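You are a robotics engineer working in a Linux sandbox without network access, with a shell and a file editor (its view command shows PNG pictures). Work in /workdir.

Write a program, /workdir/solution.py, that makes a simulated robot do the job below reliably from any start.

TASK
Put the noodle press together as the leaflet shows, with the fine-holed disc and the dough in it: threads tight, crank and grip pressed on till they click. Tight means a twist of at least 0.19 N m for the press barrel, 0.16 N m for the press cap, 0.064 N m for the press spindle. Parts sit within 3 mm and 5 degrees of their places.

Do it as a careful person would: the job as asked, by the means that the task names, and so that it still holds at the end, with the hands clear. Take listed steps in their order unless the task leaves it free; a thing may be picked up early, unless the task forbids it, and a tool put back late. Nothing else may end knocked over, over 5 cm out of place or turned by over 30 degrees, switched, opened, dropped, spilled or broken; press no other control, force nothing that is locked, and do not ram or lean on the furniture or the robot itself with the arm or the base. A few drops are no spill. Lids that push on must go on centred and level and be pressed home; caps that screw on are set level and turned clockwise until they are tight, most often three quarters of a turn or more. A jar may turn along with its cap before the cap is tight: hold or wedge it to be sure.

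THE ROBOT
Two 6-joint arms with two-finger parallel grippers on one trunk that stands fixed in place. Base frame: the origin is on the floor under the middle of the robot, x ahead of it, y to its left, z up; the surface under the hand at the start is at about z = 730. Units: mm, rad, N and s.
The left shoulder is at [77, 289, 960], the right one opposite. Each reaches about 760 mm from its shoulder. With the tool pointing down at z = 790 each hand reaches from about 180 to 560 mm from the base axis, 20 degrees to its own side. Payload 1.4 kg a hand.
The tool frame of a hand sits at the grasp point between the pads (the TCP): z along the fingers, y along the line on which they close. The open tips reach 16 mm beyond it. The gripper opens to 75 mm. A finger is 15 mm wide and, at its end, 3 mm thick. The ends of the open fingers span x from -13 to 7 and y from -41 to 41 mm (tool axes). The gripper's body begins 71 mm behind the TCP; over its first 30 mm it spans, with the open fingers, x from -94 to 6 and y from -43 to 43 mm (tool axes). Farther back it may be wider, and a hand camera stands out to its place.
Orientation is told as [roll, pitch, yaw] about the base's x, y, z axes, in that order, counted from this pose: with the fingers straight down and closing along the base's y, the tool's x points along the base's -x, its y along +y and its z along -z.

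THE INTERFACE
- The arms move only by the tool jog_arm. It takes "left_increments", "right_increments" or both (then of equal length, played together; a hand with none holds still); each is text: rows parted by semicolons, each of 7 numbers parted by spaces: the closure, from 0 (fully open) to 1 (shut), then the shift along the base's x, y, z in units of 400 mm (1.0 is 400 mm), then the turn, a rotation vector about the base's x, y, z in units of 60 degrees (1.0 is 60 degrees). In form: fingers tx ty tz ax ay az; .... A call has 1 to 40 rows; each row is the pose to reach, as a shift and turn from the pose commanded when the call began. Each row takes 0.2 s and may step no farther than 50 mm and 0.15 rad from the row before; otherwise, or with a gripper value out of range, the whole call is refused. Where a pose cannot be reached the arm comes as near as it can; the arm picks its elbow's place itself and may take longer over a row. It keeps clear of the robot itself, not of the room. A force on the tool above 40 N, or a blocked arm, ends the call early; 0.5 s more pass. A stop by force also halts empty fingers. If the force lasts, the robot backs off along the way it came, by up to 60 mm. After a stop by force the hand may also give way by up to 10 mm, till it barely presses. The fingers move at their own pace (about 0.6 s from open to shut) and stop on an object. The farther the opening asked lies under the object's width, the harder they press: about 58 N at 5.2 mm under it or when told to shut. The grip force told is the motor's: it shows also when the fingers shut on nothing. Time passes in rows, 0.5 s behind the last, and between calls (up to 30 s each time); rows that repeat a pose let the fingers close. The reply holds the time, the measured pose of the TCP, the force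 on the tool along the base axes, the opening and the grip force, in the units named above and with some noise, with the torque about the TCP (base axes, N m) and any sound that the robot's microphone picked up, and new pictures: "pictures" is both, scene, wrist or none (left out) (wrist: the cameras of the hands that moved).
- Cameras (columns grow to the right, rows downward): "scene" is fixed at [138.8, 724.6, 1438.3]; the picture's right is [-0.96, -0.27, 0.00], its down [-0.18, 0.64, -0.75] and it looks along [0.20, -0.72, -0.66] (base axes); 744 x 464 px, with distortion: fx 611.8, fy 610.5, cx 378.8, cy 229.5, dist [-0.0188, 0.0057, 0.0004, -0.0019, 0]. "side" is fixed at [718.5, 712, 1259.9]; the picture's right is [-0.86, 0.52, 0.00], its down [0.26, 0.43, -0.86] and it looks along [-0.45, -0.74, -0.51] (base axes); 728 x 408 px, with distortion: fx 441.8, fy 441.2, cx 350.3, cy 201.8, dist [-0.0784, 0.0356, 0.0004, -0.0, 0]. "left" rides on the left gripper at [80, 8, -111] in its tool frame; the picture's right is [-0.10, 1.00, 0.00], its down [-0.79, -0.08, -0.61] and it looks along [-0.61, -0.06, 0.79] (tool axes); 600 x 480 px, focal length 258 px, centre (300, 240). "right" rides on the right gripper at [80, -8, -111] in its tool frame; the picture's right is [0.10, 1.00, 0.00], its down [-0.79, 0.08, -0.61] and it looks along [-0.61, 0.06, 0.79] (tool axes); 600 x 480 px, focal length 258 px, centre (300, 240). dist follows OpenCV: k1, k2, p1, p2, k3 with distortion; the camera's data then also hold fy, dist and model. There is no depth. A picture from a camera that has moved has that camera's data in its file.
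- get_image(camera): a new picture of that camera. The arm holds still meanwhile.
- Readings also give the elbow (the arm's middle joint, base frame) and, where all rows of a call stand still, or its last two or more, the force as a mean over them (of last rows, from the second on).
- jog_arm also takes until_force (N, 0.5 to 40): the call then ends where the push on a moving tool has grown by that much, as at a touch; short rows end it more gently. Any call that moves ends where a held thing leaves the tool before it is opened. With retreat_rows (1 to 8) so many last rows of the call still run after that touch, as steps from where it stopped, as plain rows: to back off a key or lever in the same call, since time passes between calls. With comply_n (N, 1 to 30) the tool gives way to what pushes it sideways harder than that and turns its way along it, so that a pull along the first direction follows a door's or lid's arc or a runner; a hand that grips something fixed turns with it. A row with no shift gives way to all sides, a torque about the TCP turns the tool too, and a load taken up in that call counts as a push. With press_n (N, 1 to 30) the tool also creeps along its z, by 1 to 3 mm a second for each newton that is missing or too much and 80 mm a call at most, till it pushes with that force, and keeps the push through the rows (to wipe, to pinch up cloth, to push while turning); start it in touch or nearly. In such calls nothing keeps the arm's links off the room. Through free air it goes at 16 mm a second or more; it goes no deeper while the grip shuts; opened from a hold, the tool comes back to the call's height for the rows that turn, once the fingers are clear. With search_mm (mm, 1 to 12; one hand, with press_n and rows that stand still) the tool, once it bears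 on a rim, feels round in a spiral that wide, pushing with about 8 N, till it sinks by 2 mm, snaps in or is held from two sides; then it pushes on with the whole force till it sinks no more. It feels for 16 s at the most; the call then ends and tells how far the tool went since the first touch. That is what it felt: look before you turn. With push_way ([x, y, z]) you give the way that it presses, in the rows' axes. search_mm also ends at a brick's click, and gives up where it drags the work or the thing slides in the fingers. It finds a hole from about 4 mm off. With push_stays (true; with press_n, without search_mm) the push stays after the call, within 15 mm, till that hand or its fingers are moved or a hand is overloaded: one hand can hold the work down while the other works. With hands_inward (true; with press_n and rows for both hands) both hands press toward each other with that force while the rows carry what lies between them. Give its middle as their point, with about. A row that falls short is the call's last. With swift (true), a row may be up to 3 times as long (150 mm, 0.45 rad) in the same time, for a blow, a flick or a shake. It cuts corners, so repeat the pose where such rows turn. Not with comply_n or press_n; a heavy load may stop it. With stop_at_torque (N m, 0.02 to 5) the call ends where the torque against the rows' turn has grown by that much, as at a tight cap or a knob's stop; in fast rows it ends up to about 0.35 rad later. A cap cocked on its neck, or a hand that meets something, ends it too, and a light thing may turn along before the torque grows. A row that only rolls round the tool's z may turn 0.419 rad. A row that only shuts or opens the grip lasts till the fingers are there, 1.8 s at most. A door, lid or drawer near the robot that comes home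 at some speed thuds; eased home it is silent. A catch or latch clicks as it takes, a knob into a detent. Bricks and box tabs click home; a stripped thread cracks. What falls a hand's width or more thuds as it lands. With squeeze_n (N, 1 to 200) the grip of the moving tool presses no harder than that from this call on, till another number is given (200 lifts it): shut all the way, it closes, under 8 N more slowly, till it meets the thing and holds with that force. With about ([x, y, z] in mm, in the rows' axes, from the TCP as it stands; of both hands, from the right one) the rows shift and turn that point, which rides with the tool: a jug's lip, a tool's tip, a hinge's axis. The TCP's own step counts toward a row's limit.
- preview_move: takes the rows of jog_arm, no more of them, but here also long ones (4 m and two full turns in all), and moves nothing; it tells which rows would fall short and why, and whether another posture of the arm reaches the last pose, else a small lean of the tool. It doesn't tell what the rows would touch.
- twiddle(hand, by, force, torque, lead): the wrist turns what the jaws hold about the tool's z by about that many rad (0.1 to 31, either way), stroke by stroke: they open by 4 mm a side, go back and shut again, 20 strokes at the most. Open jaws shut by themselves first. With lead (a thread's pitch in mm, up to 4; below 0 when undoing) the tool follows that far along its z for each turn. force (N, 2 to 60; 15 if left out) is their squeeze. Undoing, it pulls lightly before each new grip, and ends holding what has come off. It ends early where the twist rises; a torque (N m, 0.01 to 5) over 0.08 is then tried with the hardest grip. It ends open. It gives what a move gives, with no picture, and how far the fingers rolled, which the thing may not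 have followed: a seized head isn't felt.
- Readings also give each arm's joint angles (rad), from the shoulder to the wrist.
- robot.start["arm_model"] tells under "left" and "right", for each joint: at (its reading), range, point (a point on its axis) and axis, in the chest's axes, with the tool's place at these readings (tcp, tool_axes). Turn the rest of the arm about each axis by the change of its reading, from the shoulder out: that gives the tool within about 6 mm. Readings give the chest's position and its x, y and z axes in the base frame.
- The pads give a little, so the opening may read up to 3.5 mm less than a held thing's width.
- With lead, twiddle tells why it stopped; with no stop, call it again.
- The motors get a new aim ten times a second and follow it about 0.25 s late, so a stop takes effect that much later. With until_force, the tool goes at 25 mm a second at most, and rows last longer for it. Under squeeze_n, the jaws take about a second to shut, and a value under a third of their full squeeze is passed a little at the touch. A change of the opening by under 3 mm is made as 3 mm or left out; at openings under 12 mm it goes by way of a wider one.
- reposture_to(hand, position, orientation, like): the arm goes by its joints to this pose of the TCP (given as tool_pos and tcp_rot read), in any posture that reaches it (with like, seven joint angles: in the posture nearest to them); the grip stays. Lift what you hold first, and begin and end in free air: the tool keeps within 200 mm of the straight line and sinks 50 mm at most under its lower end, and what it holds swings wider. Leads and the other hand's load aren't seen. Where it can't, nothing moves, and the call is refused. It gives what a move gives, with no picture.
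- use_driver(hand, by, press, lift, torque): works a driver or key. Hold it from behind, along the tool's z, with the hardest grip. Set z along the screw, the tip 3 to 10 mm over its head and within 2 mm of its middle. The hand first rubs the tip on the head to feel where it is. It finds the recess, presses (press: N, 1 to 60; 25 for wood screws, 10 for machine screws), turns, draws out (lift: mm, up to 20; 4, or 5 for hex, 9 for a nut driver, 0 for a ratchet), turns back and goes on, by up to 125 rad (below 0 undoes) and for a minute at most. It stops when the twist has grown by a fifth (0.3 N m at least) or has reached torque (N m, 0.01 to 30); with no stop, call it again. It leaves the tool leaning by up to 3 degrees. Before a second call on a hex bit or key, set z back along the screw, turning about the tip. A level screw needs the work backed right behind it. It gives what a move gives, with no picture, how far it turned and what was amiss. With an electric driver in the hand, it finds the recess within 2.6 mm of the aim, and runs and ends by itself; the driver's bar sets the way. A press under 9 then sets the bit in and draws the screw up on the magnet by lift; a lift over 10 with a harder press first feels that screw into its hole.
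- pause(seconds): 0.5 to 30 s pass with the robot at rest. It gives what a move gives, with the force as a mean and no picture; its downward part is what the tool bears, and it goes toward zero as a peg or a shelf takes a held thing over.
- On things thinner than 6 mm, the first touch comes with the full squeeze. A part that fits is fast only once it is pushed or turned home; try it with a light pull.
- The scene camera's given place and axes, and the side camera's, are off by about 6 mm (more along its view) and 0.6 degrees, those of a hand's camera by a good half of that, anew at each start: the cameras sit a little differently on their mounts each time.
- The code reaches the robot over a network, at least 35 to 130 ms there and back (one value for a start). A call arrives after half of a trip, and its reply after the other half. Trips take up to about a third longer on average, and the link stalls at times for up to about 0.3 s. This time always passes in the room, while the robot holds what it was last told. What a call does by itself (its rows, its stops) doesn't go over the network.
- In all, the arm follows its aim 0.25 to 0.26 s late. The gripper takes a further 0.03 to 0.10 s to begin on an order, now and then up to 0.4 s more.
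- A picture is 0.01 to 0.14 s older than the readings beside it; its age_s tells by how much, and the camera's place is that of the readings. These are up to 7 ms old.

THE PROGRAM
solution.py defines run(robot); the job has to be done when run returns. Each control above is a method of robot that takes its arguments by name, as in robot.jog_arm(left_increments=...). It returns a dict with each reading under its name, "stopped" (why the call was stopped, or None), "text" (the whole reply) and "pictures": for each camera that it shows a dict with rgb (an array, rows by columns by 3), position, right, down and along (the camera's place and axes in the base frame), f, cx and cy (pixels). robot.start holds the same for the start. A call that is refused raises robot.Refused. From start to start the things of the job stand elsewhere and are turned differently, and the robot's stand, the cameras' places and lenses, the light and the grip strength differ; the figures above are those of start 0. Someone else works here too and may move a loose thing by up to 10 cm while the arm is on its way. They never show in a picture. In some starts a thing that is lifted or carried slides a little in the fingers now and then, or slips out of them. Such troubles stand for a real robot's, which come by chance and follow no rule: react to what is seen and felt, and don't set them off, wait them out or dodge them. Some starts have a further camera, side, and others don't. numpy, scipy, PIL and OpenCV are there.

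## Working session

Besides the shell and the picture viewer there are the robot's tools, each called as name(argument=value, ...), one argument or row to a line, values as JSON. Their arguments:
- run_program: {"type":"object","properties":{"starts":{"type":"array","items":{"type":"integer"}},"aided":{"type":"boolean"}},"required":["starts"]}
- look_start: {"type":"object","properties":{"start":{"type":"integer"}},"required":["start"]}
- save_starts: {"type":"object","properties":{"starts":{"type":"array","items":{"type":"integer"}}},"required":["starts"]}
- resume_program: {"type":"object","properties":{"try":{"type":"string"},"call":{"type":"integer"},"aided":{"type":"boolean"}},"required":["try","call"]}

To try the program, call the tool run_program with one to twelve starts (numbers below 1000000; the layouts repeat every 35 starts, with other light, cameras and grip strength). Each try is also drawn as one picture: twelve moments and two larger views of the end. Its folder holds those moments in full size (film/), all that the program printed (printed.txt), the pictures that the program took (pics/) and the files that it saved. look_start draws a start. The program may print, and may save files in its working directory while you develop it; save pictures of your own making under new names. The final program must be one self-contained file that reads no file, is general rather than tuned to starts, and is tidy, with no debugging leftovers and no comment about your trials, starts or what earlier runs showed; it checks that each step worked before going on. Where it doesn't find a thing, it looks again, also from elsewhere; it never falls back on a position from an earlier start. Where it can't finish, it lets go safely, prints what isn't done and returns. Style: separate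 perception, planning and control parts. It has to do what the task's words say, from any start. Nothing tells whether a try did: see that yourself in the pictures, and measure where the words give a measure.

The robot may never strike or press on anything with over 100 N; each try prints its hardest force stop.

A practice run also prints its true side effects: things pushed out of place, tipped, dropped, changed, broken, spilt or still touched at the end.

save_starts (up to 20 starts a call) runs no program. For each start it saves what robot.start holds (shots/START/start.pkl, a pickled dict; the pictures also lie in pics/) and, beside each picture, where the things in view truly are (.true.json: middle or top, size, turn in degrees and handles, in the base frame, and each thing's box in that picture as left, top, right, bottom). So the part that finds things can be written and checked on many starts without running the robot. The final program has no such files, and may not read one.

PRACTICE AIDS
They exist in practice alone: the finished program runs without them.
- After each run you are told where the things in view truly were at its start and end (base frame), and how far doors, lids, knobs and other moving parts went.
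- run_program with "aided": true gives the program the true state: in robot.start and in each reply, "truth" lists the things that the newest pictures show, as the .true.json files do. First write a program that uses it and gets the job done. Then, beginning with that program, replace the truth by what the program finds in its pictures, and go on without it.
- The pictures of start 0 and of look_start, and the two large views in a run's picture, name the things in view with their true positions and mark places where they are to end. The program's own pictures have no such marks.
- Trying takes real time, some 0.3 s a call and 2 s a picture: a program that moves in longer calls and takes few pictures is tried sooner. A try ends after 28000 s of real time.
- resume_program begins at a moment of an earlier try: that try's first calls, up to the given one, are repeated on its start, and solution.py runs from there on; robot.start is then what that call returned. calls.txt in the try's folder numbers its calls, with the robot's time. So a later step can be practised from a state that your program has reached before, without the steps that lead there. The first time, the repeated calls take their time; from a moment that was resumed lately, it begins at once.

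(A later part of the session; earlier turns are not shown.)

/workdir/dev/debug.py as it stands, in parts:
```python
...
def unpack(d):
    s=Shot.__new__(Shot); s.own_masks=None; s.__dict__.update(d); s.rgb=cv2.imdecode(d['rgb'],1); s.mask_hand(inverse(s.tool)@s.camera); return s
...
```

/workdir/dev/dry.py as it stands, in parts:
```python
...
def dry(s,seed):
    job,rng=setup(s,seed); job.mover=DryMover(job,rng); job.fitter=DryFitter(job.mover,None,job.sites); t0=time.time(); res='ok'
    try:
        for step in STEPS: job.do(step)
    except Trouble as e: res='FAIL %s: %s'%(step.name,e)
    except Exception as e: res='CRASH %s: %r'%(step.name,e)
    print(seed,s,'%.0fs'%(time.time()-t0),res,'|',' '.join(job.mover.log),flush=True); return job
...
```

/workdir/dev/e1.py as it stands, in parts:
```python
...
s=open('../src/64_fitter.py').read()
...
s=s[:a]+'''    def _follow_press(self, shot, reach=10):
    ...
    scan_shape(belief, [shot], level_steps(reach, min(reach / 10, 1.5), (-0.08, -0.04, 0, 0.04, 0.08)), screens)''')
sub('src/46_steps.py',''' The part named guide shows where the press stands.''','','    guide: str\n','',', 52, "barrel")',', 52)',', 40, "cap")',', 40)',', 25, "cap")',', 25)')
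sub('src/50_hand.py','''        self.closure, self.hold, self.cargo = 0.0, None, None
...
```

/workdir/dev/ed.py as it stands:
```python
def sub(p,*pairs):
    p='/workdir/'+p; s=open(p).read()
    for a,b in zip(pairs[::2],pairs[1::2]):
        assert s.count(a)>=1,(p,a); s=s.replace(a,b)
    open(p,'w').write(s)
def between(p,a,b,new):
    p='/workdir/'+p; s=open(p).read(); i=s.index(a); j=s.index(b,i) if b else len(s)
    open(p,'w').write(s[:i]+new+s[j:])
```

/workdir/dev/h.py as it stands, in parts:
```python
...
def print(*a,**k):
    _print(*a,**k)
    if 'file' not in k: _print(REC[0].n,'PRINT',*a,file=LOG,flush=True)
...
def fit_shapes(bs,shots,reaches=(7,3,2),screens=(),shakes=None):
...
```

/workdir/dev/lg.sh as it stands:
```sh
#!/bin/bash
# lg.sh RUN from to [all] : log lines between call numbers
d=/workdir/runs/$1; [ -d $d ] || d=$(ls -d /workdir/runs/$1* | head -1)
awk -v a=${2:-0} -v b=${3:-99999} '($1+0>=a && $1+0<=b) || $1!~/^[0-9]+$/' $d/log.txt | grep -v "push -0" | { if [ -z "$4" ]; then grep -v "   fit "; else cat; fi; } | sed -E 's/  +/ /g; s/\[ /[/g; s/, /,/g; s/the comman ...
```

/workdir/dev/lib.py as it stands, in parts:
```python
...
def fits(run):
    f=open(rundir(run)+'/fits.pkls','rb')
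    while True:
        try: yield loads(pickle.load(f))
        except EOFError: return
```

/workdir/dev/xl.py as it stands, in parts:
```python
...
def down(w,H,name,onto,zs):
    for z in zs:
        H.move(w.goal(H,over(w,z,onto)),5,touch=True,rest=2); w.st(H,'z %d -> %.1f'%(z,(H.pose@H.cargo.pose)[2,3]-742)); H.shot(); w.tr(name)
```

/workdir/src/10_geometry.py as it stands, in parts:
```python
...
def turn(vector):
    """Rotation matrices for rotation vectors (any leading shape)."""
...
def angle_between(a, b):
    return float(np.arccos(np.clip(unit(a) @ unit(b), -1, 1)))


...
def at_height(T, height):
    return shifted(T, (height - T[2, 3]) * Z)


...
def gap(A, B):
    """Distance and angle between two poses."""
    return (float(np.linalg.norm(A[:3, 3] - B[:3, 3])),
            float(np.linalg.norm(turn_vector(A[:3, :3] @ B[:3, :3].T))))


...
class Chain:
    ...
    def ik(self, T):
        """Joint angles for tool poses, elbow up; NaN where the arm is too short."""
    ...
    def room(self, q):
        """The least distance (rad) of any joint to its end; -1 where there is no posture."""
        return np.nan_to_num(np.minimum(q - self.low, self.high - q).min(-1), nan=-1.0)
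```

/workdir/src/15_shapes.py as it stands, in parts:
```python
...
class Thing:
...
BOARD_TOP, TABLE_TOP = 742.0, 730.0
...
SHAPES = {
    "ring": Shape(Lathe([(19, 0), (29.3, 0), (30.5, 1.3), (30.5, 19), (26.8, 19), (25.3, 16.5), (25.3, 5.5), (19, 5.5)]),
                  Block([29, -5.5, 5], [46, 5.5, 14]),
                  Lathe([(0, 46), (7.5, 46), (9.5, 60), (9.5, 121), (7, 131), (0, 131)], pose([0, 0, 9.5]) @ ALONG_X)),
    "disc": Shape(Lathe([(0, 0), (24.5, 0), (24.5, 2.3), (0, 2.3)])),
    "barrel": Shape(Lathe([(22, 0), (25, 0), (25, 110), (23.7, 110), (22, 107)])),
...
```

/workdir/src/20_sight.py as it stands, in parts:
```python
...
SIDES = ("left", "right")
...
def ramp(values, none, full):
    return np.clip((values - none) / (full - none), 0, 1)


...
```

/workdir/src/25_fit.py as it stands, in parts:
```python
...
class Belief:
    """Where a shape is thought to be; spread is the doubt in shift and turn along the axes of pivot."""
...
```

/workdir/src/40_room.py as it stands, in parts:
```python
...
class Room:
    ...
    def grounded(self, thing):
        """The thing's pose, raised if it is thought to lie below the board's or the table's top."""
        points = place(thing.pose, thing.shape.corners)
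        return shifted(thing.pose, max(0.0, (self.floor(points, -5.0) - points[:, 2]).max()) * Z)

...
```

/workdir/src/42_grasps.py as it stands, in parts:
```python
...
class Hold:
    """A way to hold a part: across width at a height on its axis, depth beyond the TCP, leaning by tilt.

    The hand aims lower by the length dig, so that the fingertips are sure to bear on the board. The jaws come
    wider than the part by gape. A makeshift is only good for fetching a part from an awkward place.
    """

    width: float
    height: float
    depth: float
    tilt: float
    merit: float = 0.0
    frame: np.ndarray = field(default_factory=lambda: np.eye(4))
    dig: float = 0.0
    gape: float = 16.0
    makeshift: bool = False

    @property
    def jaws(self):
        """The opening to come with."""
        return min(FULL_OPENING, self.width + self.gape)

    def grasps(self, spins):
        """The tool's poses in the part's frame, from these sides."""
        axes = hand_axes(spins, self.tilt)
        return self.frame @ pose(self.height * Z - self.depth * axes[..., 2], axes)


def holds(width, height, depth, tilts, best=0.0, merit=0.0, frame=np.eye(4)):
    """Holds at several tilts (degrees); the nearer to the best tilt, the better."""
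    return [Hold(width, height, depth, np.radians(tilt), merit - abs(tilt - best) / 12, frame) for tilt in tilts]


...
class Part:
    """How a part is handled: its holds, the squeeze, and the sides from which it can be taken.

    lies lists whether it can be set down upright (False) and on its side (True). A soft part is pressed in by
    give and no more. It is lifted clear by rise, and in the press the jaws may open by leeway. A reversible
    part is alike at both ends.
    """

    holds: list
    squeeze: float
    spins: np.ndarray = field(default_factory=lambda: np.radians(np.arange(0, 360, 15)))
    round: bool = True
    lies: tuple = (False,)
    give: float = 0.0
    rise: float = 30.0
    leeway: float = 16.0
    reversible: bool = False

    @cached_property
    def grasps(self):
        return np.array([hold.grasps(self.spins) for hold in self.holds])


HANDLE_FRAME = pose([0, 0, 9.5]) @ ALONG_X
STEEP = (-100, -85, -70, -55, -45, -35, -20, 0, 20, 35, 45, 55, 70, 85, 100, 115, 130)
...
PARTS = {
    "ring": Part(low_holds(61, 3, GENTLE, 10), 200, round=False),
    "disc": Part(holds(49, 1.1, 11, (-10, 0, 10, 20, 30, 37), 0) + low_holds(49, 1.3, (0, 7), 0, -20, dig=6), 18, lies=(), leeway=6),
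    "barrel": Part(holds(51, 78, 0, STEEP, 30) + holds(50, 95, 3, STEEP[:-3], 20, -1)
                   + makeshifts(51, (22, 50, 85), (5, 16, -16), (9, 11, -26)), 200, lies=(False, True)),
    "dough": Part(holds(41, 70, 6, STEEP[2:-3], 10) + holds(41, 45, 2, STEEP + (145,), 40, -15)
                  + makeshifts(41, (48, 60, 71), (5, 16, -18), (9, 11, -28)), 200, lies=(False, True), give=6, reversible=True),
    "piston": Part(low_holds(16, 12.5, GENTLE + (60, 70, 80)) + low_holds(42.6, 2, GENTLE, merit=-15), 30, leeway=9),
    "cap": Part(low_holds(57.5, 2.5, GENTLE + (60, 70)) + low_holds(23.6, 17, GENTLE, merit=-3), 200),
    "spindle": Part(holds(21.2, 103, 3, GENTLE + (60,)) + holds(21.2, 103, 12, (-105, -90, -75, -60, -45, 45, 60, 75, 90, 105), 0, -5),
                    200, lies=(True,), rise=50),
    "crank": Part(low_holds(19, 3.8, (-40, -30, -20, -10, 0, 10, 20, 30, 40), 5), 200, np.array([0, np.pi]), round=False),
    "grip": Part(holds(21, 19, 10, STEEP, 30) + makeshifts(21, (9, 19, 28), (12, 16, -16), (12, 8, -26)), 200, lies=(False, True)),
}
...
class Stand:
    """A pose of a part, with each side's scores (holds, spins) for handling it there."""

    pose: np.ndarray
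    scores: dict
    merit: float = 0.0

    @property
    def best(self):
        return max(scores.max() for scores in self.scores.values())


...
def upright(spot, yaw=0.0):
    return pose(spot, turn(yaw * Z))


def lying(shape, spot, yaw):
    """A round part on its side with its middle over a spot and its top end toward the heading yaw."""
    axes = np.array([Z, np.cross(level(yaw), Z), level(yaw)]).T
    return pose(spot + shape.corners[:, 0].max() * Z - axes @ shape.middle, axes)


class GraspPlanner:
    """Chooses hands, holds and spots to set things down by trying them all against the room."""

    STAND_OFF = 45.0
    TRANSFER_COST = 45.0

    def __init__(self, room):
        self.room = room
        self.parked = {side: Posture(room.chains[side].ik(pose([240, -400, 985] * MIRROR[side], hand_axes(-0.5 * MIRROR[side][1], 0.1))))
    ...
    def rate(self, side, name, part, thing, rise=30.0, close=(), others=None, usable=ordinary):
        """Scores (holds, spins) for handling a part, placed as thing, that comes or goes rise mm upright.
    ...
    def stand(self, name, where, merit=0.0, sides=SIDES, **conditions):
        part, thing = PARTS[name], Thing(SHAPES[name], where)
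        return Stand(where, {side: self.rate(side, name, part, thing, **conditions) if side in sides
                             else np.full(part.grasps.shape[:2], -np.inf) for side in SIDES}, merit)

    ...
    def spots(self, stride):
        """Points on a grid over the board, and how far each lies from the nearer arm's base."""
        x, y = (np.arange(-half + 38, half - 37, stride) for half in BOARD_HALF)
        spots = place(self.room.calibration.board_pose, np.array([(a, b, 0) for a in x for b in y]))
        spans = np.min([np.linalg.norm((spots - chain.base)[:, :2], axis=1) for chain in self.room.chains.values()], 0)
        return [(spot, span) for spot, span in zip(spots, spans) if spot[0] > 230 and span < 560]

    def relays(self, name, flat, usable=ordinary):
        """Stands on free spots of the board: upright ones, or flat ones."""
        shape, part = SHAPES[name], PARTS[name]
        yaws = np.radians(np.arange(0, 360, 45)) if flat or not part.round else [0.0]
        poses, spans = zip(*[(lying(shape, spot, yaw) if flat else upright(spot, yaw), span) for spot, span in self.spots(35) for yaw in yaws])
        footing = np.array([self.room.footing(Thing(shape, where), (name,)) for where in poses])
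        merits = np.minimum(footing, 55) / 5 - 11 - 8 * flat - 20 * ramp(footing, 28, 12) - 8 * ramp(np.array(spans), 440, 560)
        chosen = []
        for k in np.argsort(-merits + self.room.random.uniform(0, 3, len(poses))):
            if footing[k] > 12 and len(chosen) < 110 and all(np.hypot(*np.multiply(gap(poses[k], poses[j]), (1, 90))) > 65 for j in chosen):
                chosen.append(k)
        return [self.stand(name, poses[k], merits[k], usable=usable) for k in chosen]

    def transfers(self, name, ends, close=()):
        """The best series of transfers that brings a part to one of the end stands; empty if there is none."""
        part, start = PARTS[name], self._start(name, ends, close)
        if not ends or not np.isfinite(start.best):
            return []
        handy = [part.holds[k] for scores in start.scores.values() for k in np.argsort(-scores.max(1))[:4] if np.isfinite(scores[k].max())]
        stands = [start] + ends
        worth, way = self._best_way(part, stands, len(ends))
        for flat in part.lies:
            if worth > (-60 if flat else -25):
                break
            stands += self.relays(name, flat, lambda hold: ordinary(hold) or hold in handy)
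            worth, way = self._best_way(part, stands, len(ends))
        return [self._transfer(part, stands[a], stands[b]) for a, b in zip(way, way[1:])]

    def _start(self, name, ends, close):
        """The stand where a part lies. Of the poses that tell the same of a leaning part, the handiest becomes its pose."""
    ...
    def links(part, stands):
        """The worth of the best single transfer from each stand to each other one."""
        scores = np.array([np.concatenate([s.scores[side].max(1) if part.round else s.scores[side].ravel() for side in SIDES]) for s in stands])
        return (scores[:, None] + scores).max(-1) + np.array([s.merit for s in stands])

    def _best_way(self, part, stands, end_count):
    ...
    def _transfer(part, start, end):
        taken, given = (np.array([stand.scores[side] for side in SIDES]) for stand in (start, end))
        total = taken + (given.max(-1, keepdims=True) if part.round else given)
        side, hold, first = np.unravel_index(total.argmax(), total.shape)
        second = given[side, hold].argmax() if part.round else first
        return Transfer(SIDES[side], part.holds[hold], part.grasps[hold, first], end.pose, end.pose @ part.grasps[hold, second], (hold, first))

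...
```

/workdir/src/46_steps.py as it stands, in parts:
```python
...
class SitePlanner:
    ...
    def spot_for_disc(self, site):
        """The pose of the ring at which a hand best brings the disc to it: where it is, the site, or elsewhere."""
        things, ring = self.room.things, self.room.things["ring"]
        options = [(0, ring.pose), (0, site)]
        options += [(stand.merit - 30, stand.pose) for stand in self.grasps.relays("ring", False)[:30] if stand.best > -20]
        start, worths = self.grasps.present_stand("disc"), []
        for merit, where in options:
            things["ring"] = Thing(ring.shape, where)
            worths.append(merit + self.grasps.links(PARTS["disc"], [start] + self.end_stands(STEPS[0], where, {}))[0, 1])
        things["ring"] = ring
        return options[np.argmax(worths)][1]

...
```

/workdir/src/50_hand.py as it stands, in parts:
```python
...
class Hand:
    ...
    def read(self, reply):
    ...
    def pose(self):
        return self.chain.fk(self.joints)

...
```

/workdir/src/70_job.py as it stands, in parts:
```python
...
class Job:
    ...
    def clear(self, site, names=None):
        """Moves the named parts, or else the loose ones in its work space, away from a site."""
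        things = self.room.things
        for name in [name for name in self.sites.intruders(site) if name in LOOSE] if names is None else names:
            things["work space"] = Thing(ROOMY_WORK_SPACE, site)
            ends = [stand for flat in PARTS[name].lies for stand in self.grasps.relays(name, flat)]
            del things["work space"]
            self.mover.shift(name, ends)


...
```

```bash
cd /workdir/dev; cat > e9.py <<'E'
from ed import *
sub('src/42_grasps.py',
'''    lies lists whether it can be set down upright (False) and on its side (True). A soft part is pressed in by
    give and no more. It is lifted clear by rise, and in the press the jaws may open by leeway. A reversible
    part is alike at both ends.
''','''    leans lists the angles at which it can be set down. A soft part is pressed in by give and no more. It is
    lifted clear by rise, and in the press the jaws may open by leeway. A reversible part is alike at both ends.
''',
'    lies: tuple = (False,)\n','    leans: tuple = (0.0,)\n',
'HANDLE_FRAME = pose','# A part that is set down askew falls back on its foot.\nASKEW, FLAT = 0.6, np.pi / 2\nHANDLE_FRAME = pose',
'18, lies=(), leeway','18, leans=(), leeway',
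'(9, 11, -26)), 200, lies=(False, True)),','(9, 11, -26)), 200, leans=(0.0, FLAT)),',
'200, lies=(False, True), give','200, leans=(0.0, FLAT), give',
'merit=-15), 30, leeway=9)','merit=-15), 30,\n                   leans=(0.0, ASKEW), leeway=9)',
'GENTLE, merit=-3), 200),','GENTLE, merit=-3), 200, leans=(0.0, ASKEW)),',
'200, lies=(True,), rise','200, leans=(FLAT,), rise',
'(12, 8, -26)), 200, lies=(False, True)),','(12, 8, -26)), 200, leans=(0.0, FLAT)),',
'''    """A pose of a part, with each side's scores (holds, spins) for handling it there."""
''','''    """A pose of a part, with each side's scores (holds, spins) for handling it there, and the stand that it falls into."""
''',
'''    merit: float = 0.0

    @property
    def best(self):
        return max(scores.max() for scores in self.scores.values())
''','''    merit: float = 0.0
    fallen: "Stand" = None

    @property
    def best(self):
        return max(scores.max() for scores in self.scores.values())

    @property
    def settled(self):
        return self.fallen or self
''')
between('src/42_grasps.py','def lying(','class GraspPlanner','''def resting(shape, spot, yaw, lean):
    """A part with its middle over a spot, its top leaning toward the heading yaw."""
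    axes = turn(yaw * Z) @ turn(lean * Y)
    return pose(spot - (axes @ shape.middle) * [1, 1, 0] - (shape.corners @ axes[2]).min() * Z, axes)


''')
between('src/42_grasps.py','    def relays(','    def transfers(','''    def relays(self, name, lean, usable=ordinary):
        """Stands on free spots of the board, at which a part leans by an angle."""
        shape, part = SHAPES[name], PARTS[name]
        yaws = np.radians(np.arange(0, 360, 45)) if lean or not part.round else [0.0]
        poses, spans = zip(*[(resting(shape, spot, yaw, lean), span) for spot, span in self.spots(35) for yaw in yaws])
        footing = np.array([self.room.footing(Thing(shape, where), (name,)) for where in poses])
        merits = np.minimum(footing, 55) / 5 - 11 - 8 * (lean > 0) - 20 * ramp(footing, 28, 12) - 8 * ramp(np.array(spans), 440, 560)
        stands = []
        for k in np.argsort(-merits + self.room.random.uniform(0, 3, len(poses))):
            if footing[k] > 12 and len(stands) < 110 and all(np.hypot(*np.multiply(gap(poses[k], s.pose), (1, 90))) > 65 for s in stands):
                stands.append(self.stand(name, poses[k], merits[k], usable=usable))
                if lean == ASKEW:
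                    stands[-1].fallen = self.stand(name, upright(at_height(poses[k], BOARD_TOP)[:3, 3]))
        return stands

''')
sub('src/42_grasps.py',
'''        for flat in part.lies:
            if worth > (-60 if flat else -25):
                break
            stands += self.relays(name, flat, lambda''','''        for lean in part.leans:
            if worth > (-60 if lean else -25):
                break
            stands += self.relays(name, lean, lambda''',
'self._transfer(part, stands[a], stands[b])','self._transfer(part, stands[a].settled, stands[b])',
'''        scores = np.array([np.concatenate([s.scores[side].max(1) if part.round else s.scores[side].ravel() for side in SIDES]) for s in stands])
        return (scores[:, None] + scores).max(-1) + np.array([s.merit for s in stands])
''','''        def choices(stand):
            return np.concatenate([stand.scores[side].max(1) if part.round else stand.scores[side].ravel() for side in SIDES])

        arrivals = np.array([choices(stand) + stand.merit for stand in stands])
        return np.array([(choices(stand.settled) + arrivals).max(1) for stand in stands])
''',
'part.grasps[hold, first], end.pose, end.pose @','part.grasps[hold, first], end.settled.pose,\n                        end.pose @')
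sub('src/46_steps.py','self.grasps.relays("ring", False)','self.grasps.relays("ring", 0.0)')
sub('src/70_job.py','for flat in PARTS[name].lies for stand in self.grasps.relays(name, flat)]','for lean in PARTS[name].leans for stand in self.grasps.relays(name, lean)]')
E
python3 e9.py; export OMP_NUM_THREADS=1; (python3 dry.py 0 3 > /tmp/d0.txt 2>&1 &  python3 dry.py 0 10 > /tmp/d1.txt 2>&1; wait); cat /tmp/d0.txt /tmp/d1.txt | sort -k2 -n | cut -c1-260
```

```text
0 3 36s FAIL piston: no hand can bring the piston to its place | disl rinr bar:r140/50/5 bar:l55/78/0 bar:l35/78/0 dou:l45/70/6
0 10 35s ok | bar:r70/78/0 disr rinr bar:r35/78/0 gri:r115/19/10 dou:r35/70/6 pis:r0/18/10 cap:r0/8/10 spir crar gri:r85/19/10 gri:r55/19/10
```

```bash
cd /workdir/dev; cat > t1.py <<'E'
from dry import *
job=dry(3,0); room=job.room; name='piston'; t=room.things[name]
print({n:o.middle for n,o in room.things.items()}, t.pose)
part=PARTS[name]
for close in [(),tuple(room.things)]:
    s=job.grasps._start(name,[],close)
    for side in SIDES:
        sc=s.scores[side]; print(side,[(int(round(np.degrees(part.holds[h].tilt))),int(part.holds[h].height),int(sc[h].max()),sc[h].argmax()) for h in range(len(sc)) if np.isfinite(sc[h].max())])
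H=[h for w,hh in ((16,19),(16,21),(42.6,6)) for d in (10,12) for h in holds(w,hh,d,range(-170,180,10))]
for h in H: h.merit=0
part=Part(H,200,np.radians(np.arange(0,360,7.5)))
for side in SIDES:
    sc=job.grasps.rate(side,name,part,Thing(t.shape,room.grounded(t)))
    for h in np.argsort(-sc.max(1))[:10]:
        if np.isfinite(sc[h].max()):
            tool=t.pose@part.grasps[h,sc[h].argmax()]; q=room.chains[side].ik(tool)
            print(side,'h%d d%d t%d:%d'%(H[h].height,H[h].depth,round(np.degrees(H[h].tilt)),sc[h].max()),np.flatnonzero(np.isfinite(sc[h]))*7.5,q,tool[:3,2],tool[:3,1])
E
OMP_NUM_THREADS=1 python3 t1.py; grep -n "PLATFORM" ../src/*.py | head -3
```

```text
0 3 38s FAIL piston: no hand can bring the piston to its place | disl rinr bar:r140/50/5 bar:l55/78/0 bar:l35/78/0 dou:l45/70/6
{'grip': array([ 327.97, -107.93,  752.8 ]), 'spare disc 3': array([325.33, 151.03, 747.25]), 'spare disc 4': array([325.19, 323.69, 746.97]), 'cap': array([ 519.28, -171.81,  755.33]), 'spindle': array([ 510.62, -310.83,  799.02]), 'piston': array([226.5 ,  83.26, 750.34]), 'crank': array([ 399.16, -313.66,  759.  ]), "disc's support": array([324.97, 236.61, 745.58]), 'ring': array([ 365.8 , -165.53,  800.65])} [[  0.83   0.04  -0.56 233.26]
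 [ -0.03   1.     0.02  82.97]
 [  0.56   0.     0.83 740.43]
 [  0.     0.     0.     1.  ]]
left []
right []
left []
right []
left h21 d12 t-40:16 [  0.    7.5  15.   22.5  30.   37.5  45.   52.5 315.  322.5 330.  337.5 345.  352.5] [0.87 0.6  1.99 0.73 1.62 0.62] [-0.07  0.17 -0.98] [0.25 0.96 0.15]
right h21 d12 t-40:15 [  0.    7.5  15.  315.  322.5 330.  337.5 345.  352.5] [1.06 0.97 1.27 1.02 1.52 1.  ] [-0.1  -0.08 -0.99] [-0.07  1.   -0.07]
right h21 d12 t80:12 [135.  142.5] [ 0.89  0.68  2.05  0.15  0.65 -1.68] [-0.52  0.62 -0.58] [-0.54 -0.77 -0.34]
right h21 d10 t80:12 [142.5] [ 0.9   0.68  2.05  0.14  0.65 -1.68] [-0.52  0.62 -0.58] [-0.54 -0.77 -0.34]
right h19 d12 t80:12 [142.5] [ 0.89  0.68  2.04  0.15  0.65 -1.69] [-0.52  0.62 -0.58] [-0.54 -0.77 -0.34]
right h19 d10 t80:11 [142.5] [ 0.89  0.69  2.05  0.14  0.65 -1.68] [-0.52  0.62 -0.58] [-0.54 -0.77 -0.34]
right h19 d12 t70:10 [150.  157.5] [ 0.98  0.72  1.79  0.58  0.88 -1.85] [-0.51  0.38 -0.77] [-0.35 -0.91 -0.22]
right h21 d12 t70:10 [150.  157.5] [ 0.98  0.72  1.8   0.59  0.88 -1.85] [-0.51  0.38 -0.77] [-0.35 -0.91 -0.22]
right h19 d10 t70:10 [150.  157.5] [ 0.98  0.73  1.79  0.58  0.88 -1.85] [-0.51  0.38 -0.77] [-0.35 -0.91 -0.22]
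right h21 d10 t70:10 [157.5] [ 0.98  0.72  1.8   0.58  0.88 -1.85] [-0.51  0.38 -0.77] [-0.35 -0.91 -0.22]
right h6 d12 t70:9 [150.  157.5] [ 0.95  0.7   1.93  0.33  0.85 -1.74] [-0.46  0.49 -0.74] [-0.45 -0.85 -0.28]
../src/20_sight.py:20:PLATFORM = Block([-150, -440, 780], [158, 440, 858])
../src/20_sight.py:108:        if self.camera[0, 3] < PLATFORM.high[0]:
../src/20_sight.py:110:            uncovered = self.on_plane(pixels, PLATFORM.high[2])[..., 0] > PLATFORM.high[0]
```

```bash
cd /workdir/dev; cat > e9.py <<'E'
from ed import *
sub('src/42_grasps.py','GENTLE + (60, 70, 80))','GENTLE + (-42, 60, 70, 80))','GENTLE + (60, 70))','GENTLE + (-42, 60, 70))')
E
python3 e9.py; export OMP_NUM_THREADS=1; (python3 dry.py 1 $(seq 0 2 34) > /tmp/d0.txt 2>&1 &  python3 dry.py 1 $(seq 1 2 33) > /tmp/d1.txt 2>&1; wait) & sleep 570; cat /tmp/d0.txt /tmp/d1.txt | sort -k2 -n | grep -v " ok " | cut -c1-260
```

```text
(no output)
```

```bash
cd /workdir; wc -l /tmp/d0.txt /tmp/d1.txt; W=210 dev/lg.sh 035_start4 82 95; grep -n "PRINT" runs/035_start4/log.txt runs/035_start21/log.txt runs/035_start22/log.txt | cut -c1-220
```

```text
  15 /tmp/d0.txt
  15 /tmp/d1.txt
  30 total
82 set down [348. -186. 742.]
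82 plan barrel [('right',70,51,[456,86,742],1),('left',35,51,[348,-186,757],1)]
84 plan barrel
84 plan barrel [('left',-35,50,[348,-186,757],1)]
93 picked left pos [287.9 -146.3 774.7] F [-1. 0.6 -5.8] T [0.03 -0.09 0. ] w 49.6 gf 51.6 barrel [280,-169,771] y-16 t86 [733,809]
94 PRINT Trouble with the barrel: the left hand was stopped (out of reach).
runs/035_start4/log.txt:39:94 PRINT Trouble with the barrel: the left hand was stopped (out of reach).
runs/035_start4/log.txt:333:532 PRINT Trouble with the crank: the crank sits so askew in the fingers that its place is out of reach.
runs/035_start4/log.txt:410:688 PRINT The noodle press is put together.
runs/035_start21/log.txt:8:51 PRINT Trouble with the disc: the right hand was stopped (the ring slipped out).
runs/035_start21/log.txt:158:328 PRINT Trouble with the dough: the right hand was stopped (the dough slipped out).
runs/035_start21/log.txt:170:381 PRINT Trouble with the piston: no hand can bring the piston to its place.
runs/035_start21/log.txt:178:435 PRINT Trouble with the piston: the left hand was stopped (the piston slipped out).
runs/035_start21/log.txt:332:707 PRINT Trouble with the cap: the right hand was stopped (stopped in row 4 (right hand): the held thing left the tool; the commanded pose is now the measured one).
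runs/035_start21/log.txt:529:1002 PRINT The noodle press is put together.
runs/035_start22/log.txt:440:656 PRINT The noodle press is put together.
```

```bash
cd /workdir; W=200 dev/lg.sh 035_start4 82 100 all | head -40; python3 - <<'E'
import re
t=open('/workdir/runs/035_start4/texts.txt').read()
i=t.find('out of reach'); print(t[max(0,i-600):i+500])
E
W=200 dev/lg.sh 035_start4 518 533 all;  W=200 dev/lg.sh 035_start21 695 708 all
```

```text
82 set down [348. -186. 742.]
82 plan barrel [('right',70,51,[456,86,742],1),('left',35,51,[348,-186,757],1)]
84 fit barrel [0. 4.3 0.4] [0. -0. -0.2] m 0.31 s 1.00
84 fit barrel [23.4 -2.5 -0.2] [-0. -0. 0.2] m 0.81 s 0.87
84 plan barrel
84 plan barrel [('left',-35,50,[348,-186,757],1)]
87 fit barrel [-0.6 -15.8 0.1] [0.5 -0.1 -2.7] m 0.73 s 1.00
93 fit barrel [1.1 0. -3.7] [-1.4 -0.3 -1. ] m 0.80 s 1.00
93 picked left pos [287.9 -146.3 774.7] F [-1. 0.6 -5.8] T [0.03 -0.09 0. ] w 49.6 gf 51.6 barrel [280,-169,771] y-16 t86 [733,809]
94 PRINT Trouble with the barrel: the left hand was stopped (out of reach).
98 fit barrel [0.1 0. -0.1] [0. -0.1 0. ] m 0.80 s 1.00
ion: [-0.1, 0.2, 959.8]
chest axes: [[1.0, 0.0, 0.0], [0.0, 1.0, 0.0], [0.0, 0.0, 1.0]]
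wall 0.8
--- 93 get_image {'camera': 'left'}
taken
wall 12.5
--- 94 jog_arm {'left_increments': '31 rows, last 1.000000 0.161559 -0.076900 0.216198 0.599085 1.937819 2.194170', 'pictures': 'none'}
t: 205.1
left_tool_pos: [357.1, -180.7, 884.7]
left_tcp_rot: [-0.054, 0.506, 0.876]
left_ft_force: [-0.1, -0.2, -3.2]
left_wrist_torque: [0.02, 0.04, -0.01]
left_grip_width: 49.6
left_gripper_force: 52.2
left_joint angles: [0.808, 1.295, 0.0, 0.318, 1.407, 1.075, 1.73]
left_elbow: [249.0, 102.0, 1032.0]
left hand out of reach, approached as far as the arm can: row 31 (row 31: the arm can't take that pose from this posture; short by 9.0 mm and 0.105 rad)
right_tool_pos: [246.7, -398.9, 984.5]
right_tcp_rot: [-0.003, -0.126, -0.492]
right_ft_force: [1.8, -0.7, -0.4]
right_wrist_torque: [-0.03, -0.02, 0.0]
right_grip_width: 66.9
right_gripper_force: 0.2
right_joint angles: [-0.485, -0.18, 0.0, 1.955, 1.241, 1.574, 0.007]
right_elbow: [36.0, -286.9, 1220.0]
left joints allow a turn about the tool's z of: [0.
524 fit ring [-0.9 -0. 1. ] [0.2 -0.2 0.3] m 0.78 s 0.87
524 fit ring [-3.6 2.7 2.6] [-0.2 -0.5 -0.2] m 0.83 s 0.57
524 fit spindle [-0. 0.3 -0. ] [0.3 0. -0. ] m 0.76 s 0.88
524 fit ring [0.1 -0. -0.1] [-0. 0. -0.] m 0.83 s 0.81
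524 inspect spindle (array([-0.1,0.3,0.1]),array([0.3,0. ,0. ]),'yaw 44.7') spindle [356,-183,916] y-44 t0 [857,976]; ring [369,-135,751] y-105 t0 [742,761]
524 MARK crank t 1023 wall 1969
524 plan crank [('right',10,19,[352,-192,968],1)]
527 fit crank [1.1 1.8 -0.6] [0. 0.1 -1.7] m 0.69 s 1.00
532 fit crank [1.1 -0.7 2.1] [0.1 -15.4 0.5] m 0.59 s 1.00
532 picked right pos [391.1 -350.5 800.8] F [0.2 -0.4 -1.2] T [0.01 -0.04 -0.01] w 17.9 gf 52.5 crank [398,-366,794] y-90 t1 [780,808]
532 PRINT Trouble with the crank: the crank sits so askew in the fingers that its place is out of reach.
695 swing -0.1 right pos [322.1 -199.1 871.7] F [-0.1 1.1 -0.2] T [-0.03 0.04 0.28] w 56.7 gf 49.2
696 swing -0.1 right pos [322.2 -199.3 871.7] F [2.2 1.7 0.2] T [-0.02 -0.01 0.25] w 56.7 gf 49.4
697 swing -0.1 right pos [322.2 -199.4 871.6] F [2.9 3.2 0.5] T [-0.1 0.08 0.28] w 56.7 gf 49.5
698 swing -0.1 right pos [322.2 -199.3 871.7] F [2.9 1.7 -0.3] T [-0.03 0.09 0.3 ] w 56.7 gf 49.5
701 fit ring [-0.1 -0.4 2.3] [0. -0.1 -0.2] m 0.79 s 0.95
701 press [318.7 -199.2 744.3] 107.0 cap [306,-209,864] y37 t0 [849,879]; ring [324,-162,751] y-110 t0 [742,761]
704 swing -1.7 right pos [334.3 -199.5 875.7] F [2.5 1.2 1. ] T [-0.01 0.05 0.03] w 52.8 gf 16.2 ['stopped in row 4 (right hand): the torque grew by the amount asked; ']
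706 swing -0.1 right pos [335.8 -200.5 875.6] F [1.9 1.8 0.1] T [0.02 0.02 0.35] w 50.8 gf 45.5
707 swing -0.1 right pos [346.7 -200. 878.1] F [2.1 -0.9 0.6] T [0.07 -0.09 -0.03] w 0.0 gf 39.5 ['stopped in row 4 (right hand): the held thing left the tool; ']
707 PRINT Trouble with the cap: the right hand was stopped (stopped in row 4 (right hand): the held thing left the tool; ).
```

```bash
cd /workdir; cat src/25_fit.py | sed -n 1,152p; W=150 dev/lg.sh 035_start21 660 800 | grep -v "fit\|press " | cut -c1-150
```

```text
# =============================================================================
# Perception: fitting shapes to the edges in pictures
# =============================================================================

@dataclass
class Belief:
    """Where a shape is thought to be; spread is the doubt in shift and turn along the axes of pivot."""

    shape: Shape
    pose: np.ndarray
    spread: np.ndarray
    pivot: np.ndarray = None
    match: float = 0.0
    seen: float = 0.0
    doubt: np.ndarray = None
    step: np.ndarray = field(default_factory=lambda: np.zeros(6))

    def __post_init__(self):
        self.spread = np.array(self.spread, float)
        self.pivot = self.pose if self.pivot is None else self.pivot
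        self.offset = inverse(self.pivot) @ self.pose

    def advance(self, step):
        self.step = self.step + step
        self.pose = nudged(self.pivot, self.step) @ self.offset


def edge_contrast(hue, shade, outline, steel):
    """How much the slopes of warmth and light look like an edge; at the outline of brass or wood the colour should cool outward."""
    return np.where(outline, np.hypot(np.where((hue < 0) | steel, hue, 0.3 * hue), 0.5 * shade), np.hypot(0.5 * hue, shade))


class EdgeTrace:
    """A shape's edges in one shot, and the picture's edges that lie near them."""

    CHOICES = 4

    def __init__(self, belief, shot, camera, screens):
        eye = place(inverse(belief.pose), camera[None, :3, 3])[0]
        pitch = np.clip(3.0 * np.linalg.norm(eye - belief.shape.middle) / shot.focal, 1.0, 4.0)
        points, normals, outline, steel = belief.shape.edges(eye, pitch)
        points, normals = place(belief.pose, points), normals @ belief.pose[:3, :3].T
        pixels = shot.project(points, camera)
        across = unit(shot.project(points + 0.1 * normals, camera) - pixels)
        fore = shot.before_fingers(points)
        keep = (fore | shot.sees(pixels)) & ((points - camera[:3, 3]) @ camera[:3, 2] > 20)
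        for shape, where in screens:
            local = place(inverse(where), np.vstack([camera[:3, 3], points[keep]]))
            ways = local[1:] - local[0]
            keep[keep] = ~shape.blocks(np.tile(local[0], (len(ways), 1)), unit(ways), np.linalg.norm(ways, axis=1) - 1)
        self.share = keep.mean() if len(keep) else 0.0
        self.points, self.pixels, self.across, self.outline, self.steel = (a[keep] for a in (points, pixels, across, outline, steel))
        self.on_finger = ~shot.sees(self.pixels)

    def find_edges(self, shot, reach):
        steps = np.arange(-reach - 1, reach + 1.1, 0.5)
        line = self.pixels[:, None] + steps[:, None] * self.across[:, None]
        along = self.across[:, None, ::-1] * [-1, 1]
        colours = np.mean([sample(shot.colours, line + k * along) for k in (-1.3, 0, 1.3)], 0)
        light = colours.mean(-1)
        scale = ndimage.uniform_filter1d(light, 7, axis=1) + 0.25
        contrast = edge_contrast(np.gradient(colours[..., 0] - colours[..., 2], 0.5, axis=1) / scale,
                                 np.gradient(light, 0.5, axis=1) / scale, self.outline[:, None], self.steel[:, None])
        peaks = np.zeros_like(contrast)
        inner = contrast[:, 1:-1]
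        peaks[:, 1:-1] = inner * (inner >= contrast[:, :-2]) * (inner > contrast[:, 2:])
        peaks *= np.where(self.on_finger[:, None], np.gradient(light, axis=1) < 0, shot.sees(line))
        best = np.argsort(-peaks, 1)[:, :self.CHOICES]
        strength = np.take_along_axis(peaks, best, 1) ** 2
        self.strength = strength / (strength + np.where(self.outline, 0.08, 0.05)[:, None] ** 2)
        self.offsets = steps[0] + 0.5 * np.stack([peak_offset(contrast, index) for index in best.T], 1)

    def slopes(self, shot, camera, pivot):
        """How far each point moves across its edge (pixels) for a shift and turn of the shape about pivot."""
        local = (self.points - camera[:3, 3]) @ camera[:3, :3]
        pull = np.c_[self.across, -np.sum(self.across * local[:, :2], 1) / local[:, 2]] * (shot.focal / local[:, 2:])
        pull = pull @ camera[:3, :3].T
        return np.c_[pull @ pivot[:3, :3], np.cross(self.points - pivot[:3, 3], pull) @ pivot[:3, :3]]

    def agreement(self, moved, blur):
        """For each point: how surely an edge lies near it, and how far off (pixels)."""
        apart = self.offsets - moved[:, None]
        likely = self.strength * np.exp(-0.5 * (apart / blur) ** 2)
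        total = likely.sum(1)
        return total / (total + 0.15), np.sum(likely * apart, 1) / (total + 1e-9)


def scan_shape(belief, shots, steps, screens=()):
    """Moves a belief by the one of these steps (n, 6) that lays its outline best on the pictures' edges."""
    motions = nudged(belief.pivot, steps) @ inverse(belief.pivot)
    scores = -np.sum((steps / (belief.spread + 1e-7)) ** 2, 1) / 8
    for shot in shots:
        trace = EdgeTrace(belief, shot, shot.camera, screens)
        use = np.flatnonzero((trace.outline | trace.steel) & ~trace.on_finger)
        use = use[::len(use) // 150 + 1]
        outline, steel = trace.outline[use], trace.steel[use]
        pixels = shot.project(place(motions, trace.points[use]))
        slopes = sample(shot.slopes, pixels).reshape(pixels.shape[:2] + (2, 2))
        contrast = edge_contrast(*np.einsum("npkd,pd->knp", slopes, trace.across[use]), outline, steel) ** 2
        inner, outer = sample(shot.materials(), np.array([pixels + side * 3 * trace.across[use] for side in (-1, 1)]))
        bordering = outline * np.sum((inner - outer) * np.where(steel[:, None], -0.5, [0.5, 0.5, 0, -0.5]), -1)
        scores += np.where(shot.sees(pixels), contrast / (contrast + 0.06 ** 2) + bordering, 0.6).sum(1)
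    belief.advance(steps[scores.argmax()])


def level_steps(reach, stride, spins=(0.0,)):
    """Steps on a level grid, each with every spin."""
    line = np.arange(-(reach // stride), reach // stride + 1) * stride
    return np.array([(x, y, 0, 0, 0, spin) for x in line for y in line if np.hypot(x, y) <= reach for spin in spins])


def fit_shapes(beliefs, shots, reaches=(7, 3, 2), screens=(), shakes=None):
    """Moves the beliefs till their edges lie on those in the shots.

    shakes gives each shot's doubt (mm) about its camera's place; screens are (shape, pose) that hide
    things. Each belief gets its match (share of its edges found), seen (share of them in view) and doubt.
    """
    shakes = np.zeros(len(shots)) if shakes is None else np.broadcast_to(shakes, len(shots))
    spread = np.concatenate([b.spread for b in beliefs] + [np.repeat([1.0, 0.004], 3) * s for s in shakes]) + 1e-7
    state = np.zeros(len(spread))
    first_shot = 6 * len(beliefs)
    for reach in reaches:
        traces = []
        for k, shot in enumerate(shots):
            camera = nudged(shot.camera, state[first_shot + 6 * k:][:6])
            for i, belief in enumerate(beliefs):
                others = list(screens) + [(b.shape, b.pose) for b in beliefs if b is not belief]
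                trace = EdgeTrace(belief, shot, camera, others)
                if len(trace.points):
                    trace.find_edges(shot, reach)
                    slopes = np.c_[trace.slopes(shot, camera, nudged(belief.pivot, belief.step)), -trace.slopes(shot, camera, camera)]
                    traces.append((belief, trace, slopes, np.r_[6 * i:6 * i + 6, first_shot + 6 * k + np.arange(6)]))
        step = np.zeros(len(spread))
        for blur in np.geomspace(reach / 2, max(0.5, reach / 7), 8):
            normal, pull = np.diag(spread ** -2.0), -(state + step) / spread ** 2
            for _, trace, slopes, index in traces:
                sure, apart = trace.agreement(slopes @ step[index], blur)
                weights = sure * np.where(trace.outline, 1.0, 0.5) / (1.5 ** 2 + blur ** 2)
                normal[np.ix_(index, index)] += slopes.T @ (slopes * weights[:, None])
                pull[index] += slopes.T @ (weights * apart)
            step += np.linalg.solve(normal * spread * spread[:, None], pull * spread) * spread
        state += step
        for i, belief in enumerate(beliefs):
            belief.advance(step[6 * i:6 * i + 6])
    covariance = np.linalg.inv(normal * spread * spread[:, None]) * spread * spread[:, None]
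    for i, belief in enumerate(beliefs):
        mine = [(trace, trace.agreement(slopes @ step[index], 0.7)[0]) for b, trace, slopes, index in traces if b is belief]
        weights = np.concatenate([np.where(trace.outline, 1.0, 0.3) for trace, _ in mine] + [[1e-6]])
        belief.match = float(weights @ np.concatenate([sure for _, sure in mine] + [[0]]) / weights.sum() / 0.87)
        belief.seen = max([trace.share for trace, _ in mine], default=0.0)
        belief.doubt = np.sqrt(np.diag(covariance)[6 * i:6 * i + 6])
    return [nudged(shot.camera, state[first_shot + 6 * k:][:6]) for k, shot in enumerate(shots)]
662 swing -1.7 right pos [321.7 -198.9 872.4] F [-3.1 -1.7 0.5] T [-0.08 0. -0.2 ] w 57.4 gf 26.2 ['stopped in row 3 (right hand): the torque grew by 
664 swing -0.1 right pos [321.7 -198.6 872.4] F [0.4 1.2 -0.6] T [0.05 -0.02 0.32] w 57.0 gf 49.4
665 swing -0.1 right pos [321.7 -198.6 872.4] F [0.8 0.7 0.3] T [0.02 0.03 0.29] w 57.0 gf 50.0
666 swing -0.1 right pos [321.5 -198.8 872.3] F [2.3 3.2 0. ] T [-0.02 0.08 0.32] w 57.0 gf 49.9
667 swing -0.1 right pos [321.5 -198.7 872.3] F [1.9 2. -1.1] T [-0.06 0.04 0.34] w 57.0 gf 49.9
668 swing -0.1 right pos [321.6 -198.7 872.5] F [1.4 2.5 0.3] T [-0.05 0.09 0.34] w 57.0 gf 49.7
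669 swing -0.1 right pos [321.6 -198.7 872.5] F [2.1 2.3 -0.2] T [-0.07 0.07 0.34] w 57.0 gf 49.5
670 swing -0.1 right pos [321.6 -198.7 872.5] F [2.4 1.7 0. ] T [-0.11 0.07 0.31] w 57.0 gf 49.9
676 swing -1.7 right pos [322.4 -199.6 872.2] F [-3.2 0. 0.2] T [-0.16 0.01 -0.16] w 57.4 gf 20.1 ['stopped in row 3 (right hand): the torque grew by 
678 swing -0.1 right pos [322.1 -198.7 872.2] F [0.5 2. 0.8] T [0.19 0. 0.25] w 57.0 gf 49.1
679 swing -0.1 right pos [322.1 -198.8 872.1] F [1.7 1.6 -0.9] T [0. 0.01 0.29] w 57.0 gf 49.4
680 swing -0.1 right pos [322.1 -198.8 872.1] F [2.4 2.5 -0.5] T [-0.15 0.04 0.26] w 57.0 gf 48.8
681 swing -0.1 right pos [322.1 -198.9 872.1] F [2.9 3.7 -0.7] T [-0.17 0.04 0.26] w 57.0 gf 49.0
682 swing -0.1 right pos [322.1 -198.8 872.1] F [1.5 3.5 0.6] T [-0.18 0.06 0.24] w 57.0 gf 49.1
683 swing -0.1 right pos [322.1 -198.8 872.1] F [2.1 2. -0.3] T [-0.2 0.03 0.27] w 57.0 gf 48.8
684 swing -0.1 right pos [322. -198.8 872.1] F [2.4 2.7 0.1] T [-0.1 0.05 0.27] w 57.0 gf 48.8
690 swing -1.7 right pos [322.1 -198.8 871.6] F [-2.7 -0.5 0.6] T [-0.22 0.01 -0.13] w 57.0 gf 24.7 ['stopped in row 3 (right hand): the torque grew b
692 swing -0.1 right pos [322.4 -199.1 871.8] F [1.1 1.7 0.2] T [-0.02 0.09 0.28] w 56.7 gf 49.6
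693 swing -0.1 right pos [322.4 -199.1 871.9] F [0.8 1.9 0.2] T [0.01 0.01 0.29] w 56.7 gf 49.6
694 swing -0.1 right pos [322.4 -199. 871.9] F [1.1 0.5 0.3] T [-0.01 0.06 0.33] w 56.7 gf 49.4
695 swing -0.1 right pos [322.1 -199.1 871.7] F [-0.1 1.1 -0.2] T [-0.03 0.04 0.28] w 56.7 gf 49.2
696 swing -0.1 right pos [322.2 -199.3 871.7] F [2.2 1.7 0.2] T [-0.02 -0.01 0.25] w 56.7 gf 49.4
697 swing -0.1 right pos [322.2 -199.4 871.6] F [2.9 3.2 0.5] T [-0.1 0.08 0.28] w 56.7 gf 49.5
698 swing -0.1 right pos [322.2 -199.3 871.7] F [2.9 1.7 -0.3] T [-0.03 0.09 0.3 ] w 56.7 gf 49.5
704 swing -1.7 right pos [334.3 -199.5 875.7] F [2.5 1.2 1. ] T [-0.01 0.05 0.03] w 52.8 gf 16.2 ['stopped in row 4 (right hand): the torque grew by t
706 swing -0.1 right pos [335.8 -200.5 875.6] F [1.9 1.8 0.1] T [0.02 0.02 0.35] w 50.8 gf 45.5
707 swing -0.1 right pos [346.7 -200. 878.1] F [2.1 -0.9 0.6] T [0.07 -0.09 -0.03] w 0.0 gf 39.5 ['stopped in row 4 (right hand): the held thing left 
707 PRINT Trouble with the cap: the right hand was stopped (stopped in row 4 (right hand): the held thing left the tool; ).
720 inspect cap (array([-0.1,0.1,0.6]),array([-0.1,0.5,0. ]),'yaw 70.6') cap [306,-209,864] y28 t0 [849,879]; ring [323,-162,751] y-110 t0 [742,761]
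762 stock missing {'spare disc 1': ([329,160,748],1.67),'spare disc 2': ([324,332,747],1.64),'grip': ([546,-130,753],1.69),'spindle': ([524,-297,798],
762 MARK cap_on t 1386 wall 2413
775 swing -3.9 right pos [315.5 -193. 865.6] F [1.7 2. 0.5] T [0.08 -0.1 -0.07] w 56.7 gf 20.3 ['stopped in row 4 (right hand): the torque grew by the
777 swing -0.1 right pos [315.4 -193.5 866.1] F [-2.8 -2.7 0.7] T [0.29 -0.29 0.53] w 56.3 gf 49.0
787 inspect cap (array([-0.1,0. ,0.6]),array([-0.3,0.7,0. ]),'yaw 70.0') cap [305,-210,864] y27 t0 [849,879]; ring [323,-163,751] y-111 t0 [742,761]
787 MARK spindle t 1439 wall 2470
787 plan spindle [('right',20,21.2,[316,-202,873],1)]
795 picked right pos [520.3 -295.1 890.3] F [0.2 0. -2.9] T [0.07 -0.09 0.04] w 21.0 gf 51.1 spindle [505,-309,847] y-90 t2 [787,906]
800 off [2.4 -3.2 26.2] [1.6 -2.9 -135.3] F [2.5 0.7 1.2] spindle [307,-210,965] y-67 t0 [906,1025]; cap [305,-210,864] y27 t0 [849,879]
```

```bash
cat /tmp/d0.txt /tmp/d1.txt | sort -k2 -n | grep -v " ok " | cut -c1-260; wc -l /tmp/d?.txt; grep -c STROKE /tmp/d?.txt
```

```text
  16 /tmp/d0.txt
  16 /tmp/d1.txt
  32 total
/tmp/d0.txt:1
/tmp/d1.txt:1
```

```bash
cd /workdir/dev; cat > t1.py <<'E'
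from lib import *
N={'ring':'press ring','disc':'fine-holed disc','barrel':'press barrel','dough':'dough roll','piston':'press piston','cap':'press cap','spindle':'press spindle','crank':'press crank','grip':'wooden crank grip'}
for run in sorted(glob.glob('/workdir/runs/035_start*')):
    out=[]
    for f in fits(os.path.basename(run)):
        if len(f['bs'])!=1 or len(f['shots'])!=1: continue
        b=f['bs'][0]
        if abs(b.spread[0]-3)>1e-6 or abs(b.spread[1]-1)>1e-6: continue
        d=f['shots'][0]; sh=unpack(d); n=sh.rgb.shape[0]*sh.rgb.shape[1]
        sh.free=np.unpackbits(d['free'])[:n].reshape(sh.rgb.shape[:2]).astype(bool); sh.frame=np.unpackbits(d['frame'])[:n].reshape(sh.rgb.shape[:2]).astype(bool); sh.camera=f['cams'][0]
        p=Belief(b.shape,b.pivot@b.offset,b.spread,b.pivot); fit_shapes([p],[sh],(5,3,2))
        name=f['label'] if f['label']!='x' else 'dough'; T=f['truth'].get(N.get(name),{})
        tl=lambda x:np.degrees(angle_between(x.pose[:3,2],Z))
        if gap(p.pose,b.pose)[0]>1.5 or gap(p.pose,b.pose)[1]>0.04: out.append('  %d %s true %s | scan %.0f m%.2f %s | plain %.0f m%.2f %s'%(f['n'],name,T.get('tilt'),tl(b),b.match,b.step[[0,2]].round(0),tl(p),p.match,p.step[[0,2]].round(0)))
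    print(run[-11:]); print('\n'.join(out))
E
OMP_NUM_THREADS=1 python3 t1.py; cat /tmp/d0.txt /tmp/d1.txt | sort -k2 -n | grep  "FAIL\|CRASH\|STROKE" | cut -c1-260; wc -l /tmp/d?.txt
```

```text
035_start10

1 18 52s ok | disl rinr bar:r-85/95/3 bar:r-35/95/3 STROKE 1.1 cap:r0/8/10 dou:l45/70/6 pis:l40/21/10 cap:r0/8/10 spir crar gri:l-45/19/10 gri:r35/19/10
1 19 33s ok | rinr disl bar:r-35/95/3 STROKE 1.1 dou:l20/70/6 pis:l0/18/10 cap:r0/8/10 spir crar gri:r85/19/10 gri:r55/19/10
  17 /tmp/d0.txt
  17 /tmp/d1.txt
  34 totalTraceback (most recent call last):
  File "/workdir/dev/t1.py", line 11, in <module>
    p=Belief(b.shape,b.pivot@b.offset,b.spread,b.pivot); fit_shapes([p],[sh],(5,3,2))
                                                         ~~~~~~~~~~^^^^^^^^^^^^^^^^^^
  File "/workdir/src/25_fit.py", line 128, in fit_shapes
    trace = EdgeTrace(belief, shot, camera, others)
  File "/workdir/src/25_fit.py", line 45, in __init__
    fore = shot.before_fingers(points)
  File "/workdir/src/20_sight.py", line 84, in before_fingers
    return ((np.abs(y) < self.opening / 2 + 1.5) | (x > 9)) & (sample(self.frame, self.project(points)) > 0)
                                                               ~~~~~~^^^^^^^^^^^^^^^^^^^^^^^^^^^^^^^^^^
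  File "/workdir/src/20_sight.py", line 35, in sample
    values = cv2.remap(image, rows, None, cv2.INTER_LINEAR, borderMode=cv2.BORDER_REPLICATE)
cv2.error: OpenCV(4.12.0) :-1: error: (-5:Bad argument) in function 'remap'
> Overload resolution failed:
>  - src data type = bool is not supported
>  - Expected Ptr<cv::UMat> for argument 'src'
```

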